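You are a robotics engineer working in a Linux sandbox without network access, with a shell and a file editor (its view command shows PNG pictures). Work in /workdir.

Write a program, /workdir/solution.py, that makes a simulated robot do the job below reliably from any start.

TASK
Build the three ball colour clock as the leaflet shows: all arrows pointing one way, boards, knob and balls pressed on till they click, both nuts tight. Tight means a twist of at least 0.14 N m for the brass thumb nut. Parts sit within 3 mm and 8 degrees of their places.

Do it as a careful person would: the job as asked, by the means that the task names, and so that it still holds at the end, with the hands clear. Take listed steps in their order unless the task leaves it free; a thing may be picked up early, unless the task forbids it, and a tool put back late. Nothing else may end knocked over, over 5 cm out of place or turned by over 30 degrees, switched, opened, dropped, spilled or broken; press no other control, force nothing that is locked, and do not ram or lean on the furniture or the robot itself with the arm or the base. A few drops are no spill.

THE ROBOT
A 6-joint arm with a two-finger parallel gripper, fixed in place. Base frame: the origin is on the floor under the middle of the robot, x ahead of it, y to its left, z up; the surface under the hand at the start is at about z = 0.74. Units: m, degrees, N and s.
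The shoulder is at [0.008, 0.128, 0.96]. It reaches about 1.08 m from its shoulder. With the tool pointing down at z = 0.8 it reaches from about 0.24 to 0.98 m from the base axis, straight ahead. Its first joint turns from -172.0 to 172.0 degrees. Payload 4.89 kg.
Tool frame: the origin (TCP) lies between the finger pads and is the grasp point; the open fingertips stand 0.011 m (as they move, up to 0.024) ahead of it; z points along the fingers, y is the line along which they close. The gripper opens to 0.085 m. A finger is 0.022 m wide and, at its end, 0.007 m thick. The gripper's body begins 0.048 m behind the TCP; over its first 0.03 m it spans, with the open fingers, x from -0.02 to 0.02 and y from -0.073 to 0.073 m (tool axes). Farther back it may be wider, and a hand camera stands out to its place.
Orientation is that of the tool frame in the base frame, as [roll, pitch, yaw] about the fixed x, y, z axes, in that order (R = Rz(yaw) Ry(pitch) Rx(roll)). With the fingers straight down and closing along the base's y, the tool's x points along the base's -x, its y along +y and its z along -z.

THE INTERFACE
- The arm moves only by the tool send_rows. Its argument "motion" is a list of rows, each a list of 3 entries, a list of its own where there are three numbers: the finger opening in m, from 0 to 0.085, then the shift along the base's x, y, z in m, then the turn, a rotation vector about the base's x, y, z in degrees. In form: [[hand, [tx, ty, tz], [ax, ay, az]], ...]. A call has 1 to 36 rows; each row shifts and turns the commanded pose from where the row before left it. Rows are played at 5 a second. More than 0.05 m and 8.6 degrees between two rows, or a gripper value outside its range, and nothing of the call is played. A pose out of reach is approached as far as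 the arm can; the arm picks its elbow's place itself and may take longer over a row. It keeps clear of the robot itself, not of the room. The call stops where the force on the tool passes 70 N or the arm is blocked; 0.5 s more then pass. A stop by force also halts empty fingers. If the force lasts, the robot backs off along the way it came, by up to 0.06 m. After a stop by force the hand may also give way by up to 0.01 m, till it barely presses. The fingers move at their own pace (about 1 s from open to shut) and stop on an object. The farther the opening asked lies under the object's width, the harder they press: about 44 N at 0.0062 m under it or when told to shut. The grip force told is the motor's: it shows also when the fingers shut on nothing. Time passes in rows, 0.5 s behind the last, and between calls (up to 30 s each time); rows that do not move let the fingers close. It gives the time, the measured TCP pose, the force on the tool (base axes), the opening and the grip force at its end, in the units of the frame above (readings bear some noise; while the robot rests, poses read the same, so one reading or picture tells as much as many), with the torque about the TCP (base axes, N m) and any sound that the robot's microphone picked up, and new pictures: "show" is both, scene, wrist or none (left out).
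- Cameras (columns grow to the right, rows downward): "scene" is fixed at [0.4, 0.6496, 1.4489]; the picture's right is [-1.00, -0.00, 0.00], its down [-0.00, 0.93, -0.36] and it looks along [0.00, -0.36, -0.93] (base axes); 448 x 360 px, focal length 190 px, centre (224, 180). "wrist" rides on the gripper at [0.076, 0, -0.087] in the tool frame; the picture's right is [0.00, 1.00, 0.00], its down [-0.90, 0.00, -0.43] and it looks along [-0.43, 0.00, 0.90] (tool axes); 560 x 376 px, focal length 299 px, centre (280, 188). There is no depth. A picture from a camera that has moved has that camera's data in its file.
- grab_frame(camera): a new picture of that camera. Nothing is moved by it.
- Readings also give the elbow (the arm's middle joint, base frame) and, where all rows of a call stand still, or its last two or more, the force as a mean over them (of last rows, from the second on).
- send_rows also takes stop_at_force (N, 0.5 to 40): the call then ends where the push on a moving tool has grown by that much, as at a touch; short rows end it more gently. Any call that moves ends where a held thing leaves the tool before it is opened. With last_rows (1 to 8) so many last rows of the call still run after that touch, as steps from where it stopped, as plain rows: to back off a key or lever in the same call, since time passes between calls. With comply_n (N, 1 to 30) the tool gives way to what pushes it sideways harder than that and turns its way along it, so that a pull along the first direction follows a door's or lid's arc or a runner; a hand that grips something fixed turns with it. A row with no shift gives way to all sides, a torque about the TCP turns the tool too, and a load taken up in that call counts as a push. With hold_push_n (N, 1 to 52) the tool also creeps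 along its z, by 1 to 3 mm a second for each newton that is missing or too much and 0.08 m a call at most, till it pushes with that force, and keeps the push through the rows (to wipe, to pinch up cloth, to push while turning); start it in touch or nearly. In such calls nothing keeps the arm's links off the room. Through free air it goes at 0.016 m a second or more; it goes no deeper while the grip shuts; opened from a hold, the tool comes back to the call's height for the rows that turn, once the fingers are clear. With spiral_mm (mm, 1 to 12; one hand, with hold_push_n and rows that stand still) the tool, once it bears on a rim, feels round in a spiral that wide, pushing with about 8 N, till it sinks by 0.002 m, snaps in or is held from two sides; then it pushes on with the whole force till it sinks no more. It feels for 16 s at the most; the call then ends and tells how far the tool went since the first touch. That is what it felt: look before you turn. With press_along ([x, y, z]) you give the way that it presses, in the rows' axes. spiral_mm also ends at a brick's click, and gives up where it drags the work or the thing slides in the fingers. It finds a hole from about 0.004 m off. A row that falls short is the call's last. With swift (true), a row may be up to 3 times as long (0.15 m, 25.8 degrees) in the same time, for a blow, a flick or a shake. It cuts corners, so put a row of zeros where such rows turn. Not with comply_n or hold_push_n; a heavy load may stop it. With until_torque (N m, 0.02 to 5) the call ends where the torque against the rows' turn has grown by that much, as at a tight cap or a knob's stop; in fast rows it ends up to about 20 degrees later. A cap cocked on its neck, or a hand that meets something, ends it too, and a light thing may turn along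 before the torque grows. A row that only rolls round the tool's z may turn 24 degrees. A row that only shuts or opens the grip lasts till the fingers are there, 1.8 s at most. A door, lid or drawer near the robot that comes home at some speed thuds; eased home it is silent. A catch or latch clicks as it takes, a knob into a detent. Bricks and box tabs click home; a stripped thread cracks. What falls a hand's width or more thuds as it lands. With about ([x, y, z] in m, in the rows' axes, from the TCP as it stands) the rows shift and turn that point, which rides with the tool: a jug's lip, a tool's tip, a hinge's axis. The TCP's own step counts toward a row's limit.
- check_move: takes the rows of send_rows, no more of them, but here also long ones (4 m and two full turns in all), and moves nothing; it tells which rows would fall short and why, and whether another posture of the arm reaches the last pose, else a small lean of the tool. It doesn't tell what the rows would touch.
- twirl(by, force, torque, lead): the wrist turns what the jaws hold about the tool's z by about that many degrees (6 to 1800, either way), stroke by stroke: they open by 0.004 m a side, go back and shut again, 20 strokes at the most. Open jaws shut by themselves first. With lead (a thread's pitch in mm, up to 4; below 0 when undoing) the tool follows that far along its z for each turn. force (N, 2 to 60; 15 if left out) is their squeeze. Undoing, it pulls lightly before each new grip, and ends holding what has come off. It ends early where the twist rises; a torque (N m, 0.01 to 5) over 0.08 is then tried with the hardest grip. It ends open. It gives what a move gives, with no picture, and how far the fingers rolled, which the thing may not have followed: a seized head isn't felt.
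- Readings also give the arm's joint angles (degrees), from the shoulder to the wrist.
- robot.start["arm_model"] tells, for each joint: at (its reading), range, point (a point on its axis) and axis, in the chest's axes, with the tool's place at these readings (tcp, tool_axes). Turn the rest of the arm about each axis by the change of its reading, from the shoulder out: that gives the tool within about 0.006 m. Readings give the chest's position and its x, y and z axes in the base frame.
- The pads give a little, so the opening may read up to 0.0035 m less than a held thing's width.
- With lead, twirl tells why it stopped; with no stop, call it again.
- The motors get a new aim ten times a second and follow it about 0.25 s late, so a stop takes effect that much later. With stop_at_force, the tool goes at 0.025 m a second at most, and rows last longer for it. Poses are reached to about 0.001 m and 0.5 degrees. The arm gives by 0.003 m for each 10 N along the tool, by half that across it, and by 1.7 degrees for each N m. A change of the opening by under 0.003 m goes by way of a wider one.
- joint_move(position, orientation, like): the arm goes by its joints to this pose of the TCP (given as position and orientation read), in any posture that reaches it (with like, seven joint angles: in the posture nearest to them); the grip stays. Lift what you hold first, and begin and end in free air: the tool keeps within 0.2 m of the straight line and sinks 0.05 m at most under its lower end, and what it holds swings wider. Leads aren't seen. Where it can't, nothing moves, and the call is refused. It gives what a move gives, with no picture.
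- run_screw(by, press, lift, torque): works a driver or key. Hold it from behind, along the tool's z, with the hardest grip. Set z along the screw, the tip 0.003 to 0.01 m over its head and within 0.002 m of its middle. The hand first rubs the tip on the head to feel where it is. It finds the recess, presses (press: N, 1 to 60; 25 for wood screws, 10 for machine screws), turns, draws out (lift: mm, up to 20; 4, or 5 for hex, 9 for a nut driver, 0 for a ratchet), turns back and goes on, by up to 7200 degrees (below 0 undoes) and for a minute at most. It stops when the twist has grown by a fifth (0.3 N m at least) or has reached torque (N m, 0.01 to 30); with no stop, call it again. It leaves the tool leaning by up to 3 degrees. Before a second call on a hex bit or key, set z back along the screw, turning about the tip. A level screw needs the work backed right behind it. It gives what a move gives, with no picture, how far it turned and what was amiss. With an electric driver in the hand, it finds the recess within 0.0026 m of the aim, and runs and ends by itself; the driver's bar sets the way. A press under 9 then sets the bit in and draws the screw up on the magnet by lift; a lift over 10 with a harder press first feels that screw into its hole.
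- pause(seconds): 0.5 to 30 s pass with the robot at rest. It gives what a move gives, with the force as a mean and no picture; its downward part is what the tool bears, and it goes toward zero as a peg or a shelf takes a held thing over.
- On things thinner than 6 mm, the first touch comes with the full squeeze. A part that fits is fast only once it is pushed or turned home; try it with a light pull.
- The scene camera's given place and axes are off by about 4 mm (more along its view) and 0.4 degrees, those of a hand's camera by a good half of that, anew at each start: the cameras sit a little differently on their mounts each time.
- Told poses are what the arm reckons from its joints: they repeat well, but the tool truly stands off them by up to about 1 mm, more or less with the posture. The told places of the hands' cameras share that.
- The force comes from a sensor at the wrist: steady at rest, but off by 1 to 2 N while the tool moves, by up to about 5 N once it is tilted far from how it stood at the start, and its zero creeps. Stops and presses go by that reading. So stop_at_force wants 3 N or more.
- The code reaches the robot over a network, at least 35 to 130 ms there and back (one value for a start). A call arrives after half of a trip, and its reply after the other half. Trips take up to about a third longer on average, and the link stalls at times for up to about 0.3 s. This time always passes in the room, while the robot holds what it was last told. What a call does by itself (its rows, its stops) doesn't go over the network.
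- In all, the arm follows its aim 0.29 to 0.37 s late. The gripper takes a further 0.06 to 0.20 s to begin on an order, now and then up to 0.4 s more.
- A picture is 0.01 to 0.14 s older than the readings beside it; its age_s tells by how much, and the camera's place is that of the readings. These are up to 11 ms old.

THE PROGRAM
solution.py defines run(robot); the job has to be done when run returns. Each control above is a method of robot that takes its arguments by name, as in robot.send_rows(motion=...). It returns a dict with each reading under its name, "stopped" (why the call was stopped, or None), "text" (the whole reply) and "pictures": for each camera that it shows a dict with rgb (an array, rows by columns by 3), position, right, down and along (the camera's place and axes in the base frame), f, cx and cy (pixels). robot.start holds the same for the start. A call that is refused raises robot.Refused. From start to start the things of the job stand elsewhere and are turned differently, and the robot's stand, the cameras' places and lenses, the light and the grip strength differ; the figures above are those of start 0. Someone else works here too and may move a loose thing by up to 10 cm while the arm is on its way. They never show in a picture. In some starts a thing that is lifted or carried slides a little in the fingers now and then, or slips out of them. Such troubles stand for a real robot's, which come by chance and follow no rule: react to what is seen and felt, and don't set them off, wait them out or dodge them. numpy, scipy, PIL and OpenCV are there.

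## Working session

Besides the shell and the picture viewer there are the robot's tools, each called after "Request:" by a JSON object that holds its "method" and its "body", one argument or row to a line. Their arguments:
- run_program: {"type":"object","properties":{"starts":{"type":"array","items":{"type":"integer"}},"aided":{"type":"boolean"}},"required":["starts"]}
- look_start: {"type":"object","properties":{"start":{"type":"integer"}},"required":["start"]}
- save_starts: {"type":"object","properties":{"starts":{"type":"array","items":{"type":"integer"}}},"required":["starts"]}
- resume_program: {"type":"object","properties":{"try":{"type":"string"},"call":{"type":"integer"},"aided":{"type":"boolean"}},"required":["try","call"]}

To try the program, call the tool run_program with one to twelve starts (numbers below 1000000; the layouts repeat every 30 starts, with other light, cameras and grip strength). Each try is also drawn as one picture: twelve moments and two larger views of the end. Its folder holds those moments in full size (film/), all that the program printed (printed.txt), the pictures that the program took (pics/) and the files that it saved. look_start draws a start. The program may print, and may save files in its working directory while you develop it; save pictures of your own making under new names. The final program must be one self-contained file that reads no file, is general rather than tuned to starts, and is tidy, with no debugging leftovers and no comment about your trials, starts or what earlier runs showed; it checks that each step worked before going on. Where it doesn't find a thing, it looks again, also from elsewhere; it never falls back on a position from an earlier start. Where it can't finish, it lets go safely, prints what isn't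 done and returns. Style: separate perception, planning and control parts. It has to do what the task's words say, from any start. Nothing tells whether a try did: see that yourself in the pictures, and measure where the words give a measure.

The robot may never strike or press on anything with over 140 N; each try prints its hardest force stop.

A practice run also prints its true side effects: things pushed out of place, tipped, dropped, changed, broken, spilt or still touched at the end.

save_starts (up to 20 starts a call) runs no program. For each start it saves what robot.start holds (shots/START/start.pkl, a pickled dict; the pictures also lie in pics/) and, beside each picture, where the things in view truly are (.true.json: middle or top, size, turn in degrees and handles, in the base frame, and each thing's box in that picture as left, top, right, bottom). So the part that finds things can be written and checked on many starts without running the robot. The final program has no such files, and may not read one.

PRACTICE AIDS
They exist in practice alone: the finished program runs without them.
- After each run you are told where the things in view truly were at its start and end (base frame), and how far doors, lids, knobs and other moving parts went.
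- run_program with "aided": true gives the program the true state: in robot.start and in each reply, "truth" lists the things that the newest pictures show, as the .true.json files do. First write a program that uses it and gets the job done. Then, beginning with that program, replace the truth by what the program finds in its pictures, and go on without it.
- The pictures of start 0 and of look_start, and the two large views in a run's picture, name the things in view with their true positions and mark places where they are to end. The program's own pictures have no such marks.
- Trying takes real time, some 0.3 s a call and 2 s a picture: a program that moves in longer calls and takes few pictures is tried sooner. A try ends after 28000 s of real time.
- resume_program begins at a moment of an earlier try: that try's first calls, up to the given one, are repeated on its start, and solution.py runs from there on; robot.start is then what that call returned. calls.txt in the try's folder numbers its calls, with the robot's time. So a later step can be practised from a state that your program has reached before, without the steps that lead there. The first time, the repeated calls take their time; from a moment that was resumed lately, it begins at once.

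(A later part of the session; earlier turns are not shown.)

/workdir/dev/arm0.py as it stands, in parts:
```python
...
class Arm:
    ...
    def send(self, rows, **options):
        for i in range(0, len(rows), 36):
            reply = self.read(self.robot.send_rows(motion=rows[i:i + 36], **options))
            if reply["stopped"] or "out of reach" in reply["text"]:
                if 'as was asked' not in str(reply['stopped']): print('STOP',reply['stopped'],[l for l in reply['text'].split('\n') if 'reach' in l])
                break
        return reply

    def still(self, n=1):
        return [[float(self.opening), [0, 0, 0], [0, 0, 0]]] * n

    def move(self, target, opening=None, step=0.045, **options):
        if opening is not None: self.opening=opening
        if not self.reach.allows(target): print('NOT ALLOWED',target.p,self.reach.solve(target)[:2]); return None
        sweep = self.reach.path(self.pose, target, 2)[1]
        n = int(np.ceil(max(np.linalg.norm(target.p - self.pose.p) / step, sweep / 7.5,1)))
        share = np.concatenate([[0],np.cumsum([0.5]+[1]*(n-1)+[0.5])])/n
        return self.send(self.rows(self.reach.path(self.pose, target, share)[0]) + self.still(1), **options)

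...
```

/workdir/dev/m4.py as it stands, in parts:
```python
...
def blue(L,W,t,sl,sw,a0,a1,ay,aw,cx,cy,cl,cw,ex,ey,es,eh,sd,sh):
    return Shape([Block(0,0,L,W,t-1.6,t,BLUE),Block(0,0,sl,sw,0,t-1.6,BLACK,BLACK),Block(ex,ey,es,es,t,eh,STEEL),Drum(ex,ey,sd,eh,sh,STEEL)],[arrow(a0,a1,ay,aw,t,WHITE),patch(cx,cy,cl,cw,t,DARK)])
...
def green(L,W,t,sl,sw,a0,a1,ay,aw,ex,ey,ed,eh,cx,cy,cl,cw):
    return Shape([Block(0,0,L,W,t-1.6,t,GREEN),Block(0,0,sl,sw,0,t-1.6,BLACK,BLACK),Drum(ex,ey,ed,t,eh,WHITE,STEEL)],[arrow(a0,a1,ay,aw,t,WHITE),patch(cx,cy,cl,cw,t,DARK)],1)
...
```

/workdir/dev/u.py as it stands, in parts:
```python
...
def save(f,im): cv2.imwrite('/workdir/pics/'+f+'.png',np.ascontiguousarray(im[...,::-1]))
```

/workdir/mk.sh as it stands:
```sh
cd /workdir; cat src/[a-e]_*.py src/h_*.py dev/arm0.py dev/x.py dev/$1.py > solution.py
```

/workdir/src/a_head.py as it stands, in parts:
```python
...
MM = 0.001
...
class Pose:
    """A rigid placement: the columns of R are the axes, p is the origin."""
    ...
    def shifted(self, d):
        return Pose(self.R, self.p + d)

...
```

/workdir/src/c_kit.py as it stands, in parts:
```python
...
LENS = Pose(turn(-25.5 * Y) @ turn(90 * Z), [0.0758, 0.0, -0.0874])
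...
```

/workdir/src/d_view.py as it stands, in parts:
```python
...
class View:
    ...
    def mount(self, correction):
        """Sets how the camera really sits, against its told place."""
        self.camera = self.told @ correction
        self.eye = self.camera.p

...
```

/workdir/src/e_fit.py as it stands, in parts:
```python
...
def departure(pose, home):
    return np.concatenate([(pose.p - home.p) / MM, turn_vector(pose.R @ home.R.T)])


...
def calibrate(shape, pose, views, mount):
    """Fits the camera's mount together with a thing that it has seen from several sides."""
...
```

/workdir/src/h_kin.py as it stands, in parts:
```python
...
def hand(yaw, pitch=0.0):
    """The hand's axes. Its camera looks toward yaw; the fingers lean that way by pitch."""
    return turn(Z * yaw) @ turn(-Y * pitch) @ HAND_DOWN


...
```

```bash
cd /workdir
grep -vE "in hand|gripped|over:" runs/010_start28/printed.txt | cut -c1-175 | sed 's/T=\[[^]]*\]//' | awk '/seen/{n[$1]++; on=(n[$1]==1)} on' | head -70
```

```text
red seen [400.26 711.78 748.11] -171.2 0.93 truth [401. 711. 748.]
  at [ 0.53  0.44 10.13  0.05  0.02 -0.04]
   [-0.64 -0.17  6.13 -0.05  0.12 -0.14]
  touch: t=59.6 z=790.9 F=[-0.2  0.3 -0.7]  w=24.0 g=20.0 ['stopped in row 7: F']
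   [-0.67 -0.13 -0.97 -0.25  0.22 -0.04]
  press: t=62.6 z=783.8 F=[-5.4 -2.1 11.3]  w=24.0 g=19.9 ['heard: snap']
  truth [(array([ 61.68, -32.11,  14.72]), 1, [0.757, 0.769])]
blue seen [162.04 777.99 740.58] 58.1 0.84 truth [163. 777. 740.]
  at [-0.22  0.12 11.28 -0.17  0.24 -0.25]
   [-0.54 -0.13  0.47 -0.07  0.04 -0.25]
  touch: t=99.4 z=782.1 F=[-0.5 -0.3 -1.6]  w=46.0 g=20.2 ['heard: snap', 'stopped in row 14: F']
   [-0.29 -0.03 -1.63 -0.17  0.14 -0.25]
  press: t=102.4 z=780.0 F=[-0.2  0.   1.3]  w=46.0 g=19.7 ['stopped in row 12: F']
  truth [(array([-34.3 , -32.64,  21.48]), 0, [0.758, 0.782])]
green seen [237.11 449.47 740.01] -25.3 0.86 truth [237. 449. 740.]
  at [-0.2   0.22 11.05  0.17 -0.24 -0.25]
   [ 0.45 -0.    3.46  0.17 -0.24 -0.25]
  touch: t=135.8 z=787.9 F=[ 0.5  0.2 -0.3]  w=20.0 g=19.6 ['stopped in row 10: F']
   [ 0.49 -0.08 -0.55  0.17 -0.14 -0.25]
  press: t=138.8 z=783.9 F=[-3.1 -3.8 14.3]  w=20.0 g=19.8 ['heard: snap']
  truth [(array([-45.56,  29.67,  16.29]), 0, [0.757, 0.772])]
knob seen [369.91 327.08 739.98] -93.0 0.69 truth [370. 326. 740.]
  at [-1.09 -0.29 12.19  0.19 -0.   -0.1 ]
   [-1.01  0.2   8.19  0.19 -0.   -0.1 ]
  touch: t=246.7 z=814.3 F=[-0.3 -0.1  0.7]  w=18.0 g=20.1 ['stopped in row 9: F']
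   [-0.51  1.25  0.89  0.19 -0.    0.  ]
  press: t=249.7 z=807.0 F=[-0.2  1.1 11.4]  w=18.0 g=19.4 []
  truth []
spacer seen [279.84 760.07 740.04] 169.0 0.87 truth [281. 759. 740.]
  at [ 0.66  0.88 37.41 -0.06 -0.05  0.12]
   [ 0.36  0.47 -0.89 -0.06 -0.05  0.12]
  touch: t=291.3 z=790.7 F=[ 0.  -0.5  0.3]  w=14.8 g=20.2 ['stopped in row 4: F']
  truth [(array([-94.83,  29.62,  18.25]), 0, [0.758, 0.776])]
bar seen [339.38 488.2  757.59] -36.3 0.82 truth [340. 488. 748.]
  at [-0.06  0.22 18.63  0.19  0.03  0.28]
   [-0.17  0.68  0.02  0.19  0.23  0.18]
  touch: t=371.1 z=795.6 F=[-0.3 -0.4  0.6]  w=38.0 g=19.9 ['stopped in row 22: F']
  truth [(array([ 0.5 , 30.42, 34.47]), 0, [0.776, 0.79])]
nut seen [629.67 515.35 739.94] 14.0 0.82 truth [630. 514. 740.]
  at [0.16 0.39 7.64 0.11 0.17 0.09]
   [0.02 0.53 2.94 0.11 0.17 0.09]
  touch: t=404.9 z=823.2 F=[-0.6 -0.5  0.5]  w=22.0 g=19.8 ['stopped in row 9: F']
  twirl: t=425.3 z=827.5 F=[-0.3 -0.8  0.3]  w=0.0 g=16.6 ['fingers rolled: 60.0', 'strokes: 1', 'stopped: the grip shut on nothing']
  truth [(array([-88.36,  20.6 ,  43.41]), -14.0, 90, [0.777, 0.808])]
  twirl: t=427.5 z=827.4 F=[-0.6 -0.4  0. ]  w=0.0 g=16.2 ['fingers rolled: 0.0', 'strokes: 0', 'stopped: the jaws are shut, and hold nothing']
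  truth [(array([-88.36,  20.6 ,  43.41]), -14.0, 90, [0.777, 0.808])]
  twirl: t=429.7 z=827.4 F=[-0.7 -0.5  0.3]  w=0.0 g=16.3 ['fingers rolled: 0.0', 'strokes: 0', 'stopped: the jaws are shut, and hold nothing']
  truth [(array([-88.36,  20.6 ,  43.41]), -14.0, 90, [0.777, 0.808])]
  twirl: t=431.9 z=827.4 F=[-0.6 -0.2  0. ]  w=0.0 g=16.4 ['fingers rolled: 0.0', 'strokes: 0', 'stopped: the jaws are shut, and hold nothing']
  truth [(array([-88.36,  20.6 ,  43.41]), -14.0, 90, [0.777, 0.808])]
ball seen [493.89 260.17 767.93] -81.8 0.84 truth [494. 259. 768.]
  at [-0.56 -0.78 12.28 -0.1   0.28 -0.16]
   [-0.55 -0.52  0.68 -0.1   0.28 -0.16]
  touch: t=507.9 z=814.8 F=[-0.7  0.   1.4]  w=39.6 g=19.6 ['heard: snap', 'stopped in row 16: F']
   [-0.25  1.42 -3.72  0.4   0.28 -0.17]
  press: t=510.9 z=810.4 F=[-1.  -0.1 16.3]  w=39.6 g=19.5 []
  truth [(array([-45.3 ,  31.19,  52.44]), 0, [0.782, 0.821])]
```

```bash
cd /workdir
cat > dev/e6.py <<'E'
def run(robot):
    a=Arm(robot); rng=np.random.default_rng(0)
    a.move(Pose(hand(45),[0.45,0.5,0.95])); P=Pose(hand(-45),[0.45,0.5,0.85]); a.move(P)
    c=np.zeros(3); p0=a.pose.p.copy()
    for ax in(0,1,2):
        o=[]
        for d in[0.3]*6+[-0.3]*8+[1,1,-1,-1,0.6]:
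            c[ax]+=d; a.send([[0.085,(np.eye(3)[ax]*d*MM).tolist(),[0,0,0]]]); o.append((c[ax],((a.pose.p-p0)/MM)[ax]))
        print(np.array(o).T.round(1))
    o=[]
    for i in range(6): a.send(a.still(1)); o.append((a.pose.p-p0)/MM-c)
    print(np.array(o).T)
    for i in range(8):
        Q=P.shifted(rng.normal(0,0.02,3)*[1,1,0.3]); o=[]
        for j in range(4): a.move(Q); o.append(departure(a.pose,Q))
        print(np.array(o)[:,:3].round(1).tolist(),np.abs(np.array(o)[:,3:]).max(1))
    for i in range(4):
        p0=a.pose.p.copy(); o=[]
        for j in range(6): a.send([[0.085,[0,0,-0.002*(-1)**i],[0,0,0]]]*2,**({'stop_at_force':5} if i>1 else {})); o.append((a.pose.p-p0)/MM)
        print(np.array(o).T.round(1).tolist())
E
sh mk.sh e6
```

```text
(no output)
```

Request:
{"method": "run_program", "body": {
  "starts": [28],
  "aided": true
}}

```text
start 28: the program ran to its end; ended at 123 s after 121 calls; force stops 0; side effects: none; picture: runs/011_start28/film.png
truly, at the start (base frame, m): clock kit base middle [0.491, 0.502, 0.769], turned -45.0 degrees; black ball bar middle [0.34, 0.488, 0.763], turned -36.0 degrees; cream spacer middle [0.281, 0.4, 0.749], turned -134.0 degrees; blue controller board middle [0.163, 0.777, 0.752], turned 58.0 degrees; red timekeeper board middle [0.401, 0.711, 0.754], turned -171.0 degrees; green lamp board middle [0.237, 0.449, 0.747], turned -26.0 degrees; green lamp board middle [0.126, 0.645, 0.747], turned 94.0 degrees; green lamp board middle [0.31, 0.8, 0.747], turned -159.0 degrees; orange setting knob middle [0.37, 0.326, 0.747], turned -93.0 degrees; brass thumb nut middle [0.329, 0.36, 0.747], turned 45.0 degrees; brass thumb nut middle [0.63, 0.514, 0.747], turned 17.0 degrees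; white diffuser ball middle [0.494, 0.259, 0.768], turned -82.0 degrees; white diffuser ball middle [0.825, 0.316, 0.76], turned -55.0 degrees; white diffuser ball middle [0.693, 0.259, 0.768], turned 11.0 degrees; grey project board middle [0.455, 0.467, 0.749], turned -45.0 degrees
truly, at the end (base frame, m): clock kit base middle [0.491, 0.502, 0.769], turned -45.0 degrees; black ball bar middle [0.34, 0.488, 0.763], turned -36.0 degrees; blue controller board middle [0.163, 0.777, 0.752], turned 58.0 degrees; red timekeeper board middle [0.401, 0.711, 0.754], turned -171.0 degrees; green lamp board middle [0.237, 0.449, 0.747], turned -26.0 degrees; green lamp board middle [0.126, 0.645, 0.747], turned 94.0 degrees; green lamp board middle [0.31, 0.8, 0.747], turned -159.0 degrees; orange setting knob middle [0.37, 0.326, 0.747], turned -93.0 degrees; brass thumb nut middle [0.329, 0.36, 0.747], turned 45.0 degrees; brass thumb nut middle [0.63, 0.514, 0.747], turned 17.0 degrees; white diffuser ball middle [0.494, 0.259, 0.768], turned -82.0 degrees; white diffuser ball middle [0.693, 0.259, 0.768], turned 11.0 degrees; grey project board middle [0.455, 0.467, 0.749], turned -45.0 degrees; colour clock leaflet middle [0.666, 0.729, 0.873], turned -58.0 degrees
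[[ 0.3  0.6  0.9  1.2  1.5  1.8  1.5  1.2  0.9  0.6  0.3 -0.  -0.3 -0.6  0.4  1.4  0.4 -0.6 -0. ]
 [ 0.   0.   1.2  1.1  1.1  1.1  1.1  1.1  1.1  1.1  0.   0.1  0.1 -1.2  0.   1.   0.1 -1.   0. ]]
[[ 0.3  0.6  0.9  1.2  1.5  1.8  1.5  1.2  0.9  0.6  0.3 -0.  -0.3 -0.6  0.4  1.4  0.4 -0.6 -0. ]
 [-0.2 -0.2 -0.2  1.   1.   1.   1.   1.   1.   0.2  0.2  0.2 -1.  -0.9  0.1  1.1  0.2 -0.8 -0.8]]
[[ 0.3  0.6  0.9  1.2  1.5  1.8  1.5  1.2  0.9  0.6  0.3 -0.  -0.3 -0.6  0.4  1.4  0.4 -0.6 -0. ]
 [-0.8  0.1  0.   0.   1.1  1.1  1.1  1.1  0.   0.1  0.  -0.9 -0.8 -0.8 -0.8  0.1  0.1 -0.9 -0.9]]
[[ 0.   0.   0.   0.   0.   0. ]
 [-0.5 -0.4 -0.5 -0.5 -0.5 -0.5]
 [-0.9 -0.9 -0.9 -0.9 -0.9 -0.9]]
[[0.3, 0.1, 0.4], [0.4, 0.2, 0.5], [-0.7, 0.4, -0.7], [0.3, -0.7, 0.1]] [0.28 0.4  0.21 0.28]
[[-0.2, -0.2, 0.0], [-0.4, -0.1, -0.1], [0.8, 0.0, -0.2], [-0.1, -0.3, 0.1]] [0.42 0.28 0.4  0.28]
[[-0.7, 0.5, 0.3], [0.2, 0.6, 0.0], [0.2, -0.6, 0.0], [-0.1, 0.4, 0.0]] [0.21 0.21 0.28 0.28]
[[0.4, 0.3, -0.7], [-0.2, 0.2, 0.6], [-0.4, -0.8, 0.2], [0.3, 0.1, -0.7]] [0.4  0.21 0.28 0.28]
[[-0.7, -0.2, 0.3], [0.5, -0.1, 0.6], [-0.6, 0.9, -0.4], [0.5, -0.0, 0.3]] [0.42 0.4  0.28 0.21]
[[-0.1, 0.1, -0.3], [-0.6, -0.0, 0.5], [0.3, 0.2, -0.5], [0.4, 0.1, 0.3]] [0.21 0.28 0.28 0.21]
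[[-0.3, -0.6, -0.3], [0.3, 0.6, 0.6], [-0.3, -0.7, -0.3], [0.2, 0.5, 0.7]] [0.21 0.28 0.28 0.28]
[[-0.4, -0.2, -0.3], [0.6, 0.0, -0.3], [-0.2, -0.2, 0.7], [-0.2, -0.1, -0.2]] [0.21 0.21 0.28 0.28]
[[0.0, 0.2, 0.2, 0.3, 0.4, 0.3], [0.1, 0.1, 0.0, 0.0, 0.1, 0.2], [-4.5, -7.5, -11.7, -15.6, -19.9, -24.1]]
[[0.1, 0.0, 0.1, 0.0, -0.1, -0.1], [-0.2, -0.1, -0.3, -0.4, -0.4, -0.4], [4.6, 8.2, 12.3, 16.2, 20.3, 23.7]]
[[0.1, 0.0, 0.1, 0.3, 0.2, 0.3], [0.2, 0.1, 0.0, 0.2, 0.0, 0.1], [-3.4, -7.6, -11.2, -15.2, -19.7, -23.5]]
[[-0.1, -0.1, -0.2, -0.1, -0.1, 0.0], [-0.1, -0.1, 0.0, -0.3, -0.1, -0.1], [4.5, 7.7, 11.9, 16.2, 20.3, 23.6]]
```

```bash
cd /workdir; cat runs/011_start28/printed.txt
```

```text
[[ 0.3  0.6  0.9  1.2  1.5  1.8  1.5  1.2  0.9  0.6  0.3 -0.  -0.3 -0.6  0.4  1.4  0.4 -0.6 -0. ]
 [ 0.   0.   1.2  1.1  1.1  1.1  1.1  1.1  1.1  1.1  0.   0.1  0.1 -1.2  0.   1.   0.1 -1.   0. ]]
[[ 0.3  0.6  0.9  1.2  1.5  1.8  1.5  1.2  0.9  0.6  0.3 -0.  -0.3 -0.6  0.4  1.4  0.4 -0.6 -0. ]
 [-0.2 -0.2 -0.2  1.   1.   1.   1.   1.   1.   0.2  0.2  0.2 -1.  -0.9  0.1  1.1  0.2 -0.8 -0.8]]
[[ 0.3  0.6  0.9  1.2  1.5  1.8  1.5  1.2  0.9  0.6  0.3 -0.  -0.3 -0.6  0.4  1.4  0.4 -0.6 -0. ]
 [-0.8  0.1  0.   0.   1.1  1.1  1.1  1.1  0.   0.1  0.  -0.9 -0.8 -0.8 -0.8  0.1  0.1 -0.9 -0.9]]
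[[ 0.   0.   0.   0.   0.   0. ]
 [-0.5 -0.4 -0.5 -0.5 -0.5 -0.5]
 [-0.9 -0.9 -0.9 -0.9 -0.9 -0.9]]
[[0.3, 0.1, 0.4], [0.4, 0.2, 0.5], [-0.7, 0.4, -0.7], [0.3, -0.7, 0.1]] [0.28 0.4  0.21 0.28]
[[-0.2, -0.2, 0.0], [-0.4, -0.1, -0.1], [0.8, 0.0, -0.2], [-0.1, -0.3, 0.1]] [0.42 0.28 0.4  0.28]
[[-0.7, 0.5, 0.3], [0.2, 0.6, 0.0], [0.2, -0.6, 0.0], [-0.1, 0.4, 0.0]] [0.21 0.21 0.28 0.28]
[[0.4, 0.3, -0.7], [-0.2, 0.2, 0.6], [-0.4, -0.8, 0.2], [0.3, 0.1, -0.7]] [0.4  0.21 0.28 0.28]
[[-0.7, -0.2, 0.3], [0.5, -0.1, 0.6], [-0.6, 0.9, -0.4], [0.5, -0.0, 0.3]] [0.42 0.4  0.28 0.21]
[[-0.1, 0.1, -0.3], [-0.6, -0.0, 0.5], [0.3, 0.2, -0.5], [0.4, 0.1, 0.3]] [0.21 0.28 0.28 0.21]
[[-0.3, -0.6, -0.3], [0.3, 0.6, 0.6], [-0.3, -0.7, -0.3], [0.2, 0.5, 0.7]] [0.21 0.28 0.28 0.28]
[[-0.4, -0.2, -0.3], [0.6, 0.0, -0.3], [-0.2, -0.2, 0.7], [-0.2, -0.1, -0.2]] [0.21 0.21 0.28 0.28]
[[0.0, 0.2, 0.2, 0.3, 0.4, 0.3], [0.1, 0.1, 0.0, 0.0, 0.1, 0.2], [-4.5, -7.5, -11.7, -15.6, -19.9, -24.1]]
[[0.1, 0.0, 0.1, 0.0, -0.1, -0.1], [-0.2, -0.1, -0.3, -0.4, -0.4, -0.4], [4.6, 8.2, 12.3, 16.2, 20.3, 23.7]]
[[0.1, 0.0, 0.1, 0.3, 0.2, 0.3], [0.2, 0.1, 0.0, 0.2, 0.0, 0.1], [-3.4, -7.6, -11.2, -15.2, -19.7, -23.5]]
[[-0.1, -0.1, -0.2, -0.1, -0.1, 0.0], [-0.1, -0.1, 0.0, -0.3, -0.1, -0.1], [4.5, 7.7, 11.9, 16.2, 20.3, 23.6]]
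```

```bash
cd /workdir; cat > dev/e6.py <<'E'
def run(robot):
    a=Arm(robot); rng=np.random.default_rng(0); L=[]
    a.move(Pose(hand(45),[0.45,0.5,0.95])); P=Pose(hand(-20),[0.45,0.5,0.85]); a.move(P)
    for ax in range(6):
        c=0
        for d in[0.15]*24+[-0.15]*24:
            c+=d; v=np.eye(6)[ax]*d; a.send([[0.085,(v[:3]*MM).tolist(),(v[3:]*0.5).tolist()]]); L.append(np.r_[ax,c,departure(a.pose,P)])
    np.save('L.npy',L)
E
sh mk.sh e6
```

```text
(no output)
```

Request:
{"method": "run_program", "body": {
  "starts": [58]
}}

```text
start 58: the program ran to its end; ended at 275 s after 290 calls; force stops 0; side effects: none; picture: runs/012_start58/film.png
truly, at the start (base frame, m): clock kit base middle [0.491, 0.502, 0.769], turned -45.0 degrees; black ball bar middle [0.34, 0.488, 0.763], turned -36.0 degrees; blue controller board middle [0.163, 0.777, 0.752], turned 58.0 degrees; red timekeeper board middle [0.401, 0.711, 0.754], turned -171.0 degrees; green lamp board middle [0.237, 0.449, 0.747], turned -26.0 degrees; green lamp board middle [0.126, 0.645, 0.747], turned 94.0 degrees; green lamp board middle [0.31, 0.8, 0.747], turned -159.0 degrees; brass thumb nut middle [0.63, 0.514, 0.747], turned 17.0 degrees; white diffuser ball middle [0.494, 0.259, 0.768], turned -82.0 degrees; white diffuser ball middle [0.825, 0.316, 0.76], turned -55.0 degrees; white diffuser ball middle [0.693, 0.259, 0.768], turned 11.0 degrees; grey project board middle [0.455, 0.467, 0.749], turned -45.0 degrees
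truly, at the end (base frame, m): clock kit base middle [0.491, 0.502, 0.769], turned -45.0 degrees; black ball bar middle [0.34, 0.488, 0.763], turned -36.0 degrees; blue controller board middle [0.163, 0.777, 0.752], turned 58.0 degrees; red timekeeper board middle [0.401, 0.711, 0.754], turned -171.0 degrees; green lamp board middle [0.237, 0.449, 0.747], turned -26.0 degrees; green lamp board middle [0.126, 0.645, 0.747], turned 94.0 degrees; green lamp board middle [0.31, 0.8, 0.747], turned -159.0 degrees; orange setting knob middle [0.37, 0.326, 0.747], turned -93.0 degrees; brass thumb nut middle [0.63, 0.514, 0.747], turned 17.0 degrees; white diffuser ball middle [0.494, 0.259, 0.768], turned -82.0 degrees; white diffuser ball middle [0.825, 0.316, 0.76], turned -55.0 degrees; grey project board middle [0.455, 0.467, 0.749], turned -45.0 degrees; colour clock leaflet middle [0.666, 0.729, 0.873], turned -58.0 degrees
```

```bash
cd /workdir; python3 -c "
import numpy as np
np.set_printoptions(linewidth=400,precision=1,suppress=True)
L=np.load('runs/012_start58/L.npy')
for ax in range(6):
    l=L[L[:,0]==ax]; print(ax,' '.join('%.1f'%x for x in l[:,2+ax])); print('   others std',l[:,2:].std(0).round(2).tolist())
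"
```

```text
0 0.1 0.1 0.1 0.1 1.2 1.1 1.2 1.5 1.5 1.5 1.5 1.5 1.5 1.5 2.6 2.5 2.5 2.5 2.5 2.5 2.5 2.5 2.5 2.5 2.5 2.5 2.5 2.5 2.5 2.5 2.5 2.5 2.5 2.5 2.5 1.4 1.5 1.5 1.5 1.5 1.5 1.4 1.5 1.5 1.5 1.5 0.2 0.2
   others std [0.79, 0.34, 0.06, 0.0, 0.0, 0.0]
1 0.1 0.1 0.1 0.1 0.1 0.1 0.1 0.1 0.1 1.4 1.3 1.3 1.3 1.3 1.3 1.3 1.3 1.3 1.3 1.3 1.3 2.4 2.4 2.4 2.4 2.4 2.4 2.4 1.4 1.4 1.4 1.4 1.4 1.4 1.4 1.4 1.4 1.4 1.4 0.4 0.5 0.5 0.5 0.5 0.5 0.5 0.0 0.0
   others std [0.29, 0.76, 0.15, 0.0, 0.0, 0.0]
2 0.4 0.4 0.4 0.4 0.4 0.4 1.4 1.4 1.4 1.4 1.4 1.4 1.4 1.4 1.4 1.4 2.4 2.4 2.4 2.4 2.4 2.4 2.4 2.4 2.4 2.4 2.4 2.4 2.4 2.4 2.4 2.4 2.4 2.4 2.4 1.3 1.3 1.3 1.3 1.3 1.3 1.3 1.3 1.3 1.3 0.4 0.4 0.4
   others std [0.07, 0.05, 0.74, 0.0, 0.0, 0.0]
3 0.3 0.3 0.3 0.3 0.8 0.8 0.8 0.8 0.8 0.8 0.8 1.4 1.4 1.4 1.4 1.4 1.4 1.4 1.4 1.4 1.9 1.9 1.9 1.9 1.9 1.9 1.9 1.9 1.9 1.9 1.4 1.4 1.4 1.4 1.4 1.4 1.4 1.4 0.8 0.8 0.8 0.8 0.8 0.8 0.8 0.8 0.3 0.3
   others std [0.15, 0.13, 0.04, 0.53, 0.14, 0.0]
4 -0.0 -0.0 -0.0 -0.0 -0.0 0.4 0.4 0.4 0.4 0.4 0.4 0.4 1.0 1.0 1.0 1.0 1.0 1.0 1.0 1.0 1.5 1.5 1.5 1.5 1.5 1.5 1.5 1.5 1.5 1.5 1.0 1.0 1.0 1.0 1.0 1.0 1.0 1.0 0.6 0.6 0.6 0.6 0.6 0.4 0.4 -0.0 -0.0 -0.0
   others std [0.12, 0.06, 0.06, 0.14, 0.52, 0.1]
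5 0.3 0.3 0.3 0.3 0.3 0.3 0.3 0.3 0.8 0.8 0.8 0.8 0.8 0.8 0.8 1.3 1.3 1.3 1.3 1.3 1.3 1.3 1.8 1.8 1.8 1.8 1.8 1.3 1.3 1.3 1.3 1.3 1.3 1.3 0.8 0.8 0.8 0.8 0.8 0.8 0.8 0.3 0.3 0.3 0.3 0.3 0.3 0.3
   others std [0.07, 0.01, 0.0, 0.0, 0.0, 0.5]
```

```bash
cd /workdir && ls -la . src dev runs | head -120 && wc -l src/* dev/* && cat mk.sh
```

```text
.:
total 84
drwxr-xr-x  8 agent agent  4096 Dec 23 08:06 .
drwxr-xr-x 22 root  root   4096 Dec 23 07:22 ..
drwxr-xr-x  2 agent agent  4096 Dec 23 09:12 dev
-rw-r--r--  1 agent agent   600 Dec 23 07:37 lst.py
-rw-r--r--  1 agent agent   681 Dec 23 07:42 lst2.py
-rw-r--r--  1 agent agent    88 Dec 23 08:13 mk.sh
drwxr-xr-x  2 agent agent  4096 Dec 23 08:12 pics
drwxr-xr-x 13 agent agent  4096 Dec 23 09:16 runs
drwxr-xr-x 42 agent agent  4096 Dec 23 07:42 shots
-rw-r--r--  1 agent agent 33729 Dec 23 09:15 solution.py
drwxr-xr-x  2 agent agent  4096 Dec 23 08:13 src
drwxr-xr-x  3 agent agent  4096 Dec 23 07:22 start0

dev:
total 116
drwxr-xr-x 2 agent agent 4096 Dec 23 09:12 .
drwxr-xr-x 8 agent agent 4096 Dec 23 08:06 ..
-rw-r--r-- 1 agent agent 2678 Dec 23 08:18 arm0.py
-rw-r--r-- 1 agent agent 2138 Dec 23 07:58 base.py
-rw-r--r-- 1 agent agent 1253 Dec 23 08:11 cal10.pkl
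-rw-r--r-- 1 agent agent 1176 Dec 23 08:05 cal15.pkl
-rw-r--r-- 1 agent agent 1253 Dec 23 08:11 cal26.pkl
-rw-r--r-- 1 agent agent  471 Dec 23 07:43 e1.py
-rw-r--r-- 1 agent agent 1789 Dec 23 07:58 e2.py
-rw-r--r-- 1 agent agent 1652 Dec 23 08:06 e3.py
-rw-r--r-- 1 agent agent  885 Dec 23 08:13 e4.py
-rw-r--r-- 1 agent agent 1747 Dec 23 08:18 e5.py
-rw-r--r-- 1 agent agent  394 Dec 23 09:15 e6.py
-rw-r--r-- 1 agent agent  914 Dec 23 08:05 lib.py
-rw-r--r-- 1 agent agent 1341 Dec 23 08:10 m2.py
-rw-r--r-- 1 agent agent 1129 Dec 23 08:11 m3.py
-rw-r--r-- 1 agent agent 3209 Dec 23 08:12 m4.py
-rw-r--r-- 1 agent agent 3940 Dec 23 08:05 meas.py
-rw-r--r-- 1 agent agent 1013 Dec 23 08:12 o1.txt
-rw-r--r-- 1 agent agent 1004 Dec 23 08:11 o2.txt
-rw-r--r-- 1 agent agent  319 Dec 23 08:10 t.py
-rw-r--r-- 1 agent agent  537 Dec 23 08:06 t_kin.py
-rw-r--r-- 1 agent agent 1145 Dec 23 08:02 u.py
-rw-r--r-- 1 agent agent  689 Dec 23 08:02 v1.py
-rw-r--r-- 1 agent agent  722 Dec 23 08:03 v2.py
-rw-r--r-- 1 agent agent  432 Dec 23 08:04 v3.py
-rw-r--r-- 1 agent agent  947 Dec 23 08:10 v4.py
-rw-r--r-- 1 agent agent 4718 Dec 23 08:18 x.py

runs:
total 52
drwxr-xr-x 13 agent agent 4096 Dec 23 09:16 .
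drwxr-xr-x  8 agent agent 4096 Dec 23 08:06 ..
drwxr-xr-x  3 agent agent 4096 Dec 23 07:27 002_start1
drwxr-xr-x  4 agent agent 4096 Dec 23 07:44 004_start0
drwxr-xr-x  4 agent agent 4096 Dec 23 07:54 005_start15
drwxr-xr-x  4 agent agent 4096 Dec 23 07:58 006_start15
drwxr-xr-x  4 agent agent 4096 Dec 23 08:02 007_start15
drwxr-xr-x  4 agent agent 4096 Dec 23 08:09 008_start10
drwxr-xr-x  4 agent agent 4096 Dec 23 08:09 008_start26
drwxr-xr-x  4 agent agent 4096 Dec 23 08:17 009_start13
drwxr-xr-x  4 agent agent 4096 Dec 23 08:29 010_start28
drwxr-xr-x  4 agent agent 4096 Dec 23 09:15 011_start28
drwxr-xr-x  4 agent agent 4096 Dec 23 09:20 012_start58

src:
total 40
drwxr-xr-x 2 agent agent 4096 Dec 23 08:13 .
drwxr-xr-x 8 agent agent 4096 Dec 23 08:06 ..
-rw-r--r-- 1 agent agent 2971 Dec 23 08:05 a_head.py
-rw-r--r-- 1 agent agent 6488 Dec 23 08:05 b_shapes.py
-rw-r--r-- 1 agent agent 3136 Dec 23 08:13 c_kit.py
-rw-r--r-- 1 agent agent 6449 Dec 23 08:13 d_view.py
-rw-r--r-- 1 agent agent 3220 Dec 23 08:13 e_fit.py
-rw-r--r-- 1 agent agent 3675 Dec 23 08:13 h_kin.py
  108 src/a_head.py
  145 src/b_shapes.py
   58 src/c_kit.py
  123 src/d_view.py
   68 src/e_fit.py
   66 src/h_kin.py
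   55 dev/arm0.py
   38 dev/base.py
   38 dev/cal10.pkl
   33 dev/cal15.pkl
   39 dev/cal26.pkl
   11 dev/e1.py
   36 dev/e2.py
   28 dev/e3.py
   16 dev/e4.py
   29 dev/e5.py
    8 dev/e6.py
   15 dev/lib.py
   14 dev/m2.py
   16 dev/m3.py
   32 dev/m4.py
   60 dev/meas.py
   10 dev/o1.txt
   10 dev/o2.txt
    5 dev/t.py
    6 dev/t_kin.py
   22 dev/u.py
   15 dev/v1.py
   13 dev/v2.py
   10 dev/v3.py
   16 dev/v4.py
   74 dev/x.py
 1217 total
cd /workdir; cat src/[a-e]_*.py src/h_*.py dev/arm0.py dev/x.py dev/$1.py > solution.py
```

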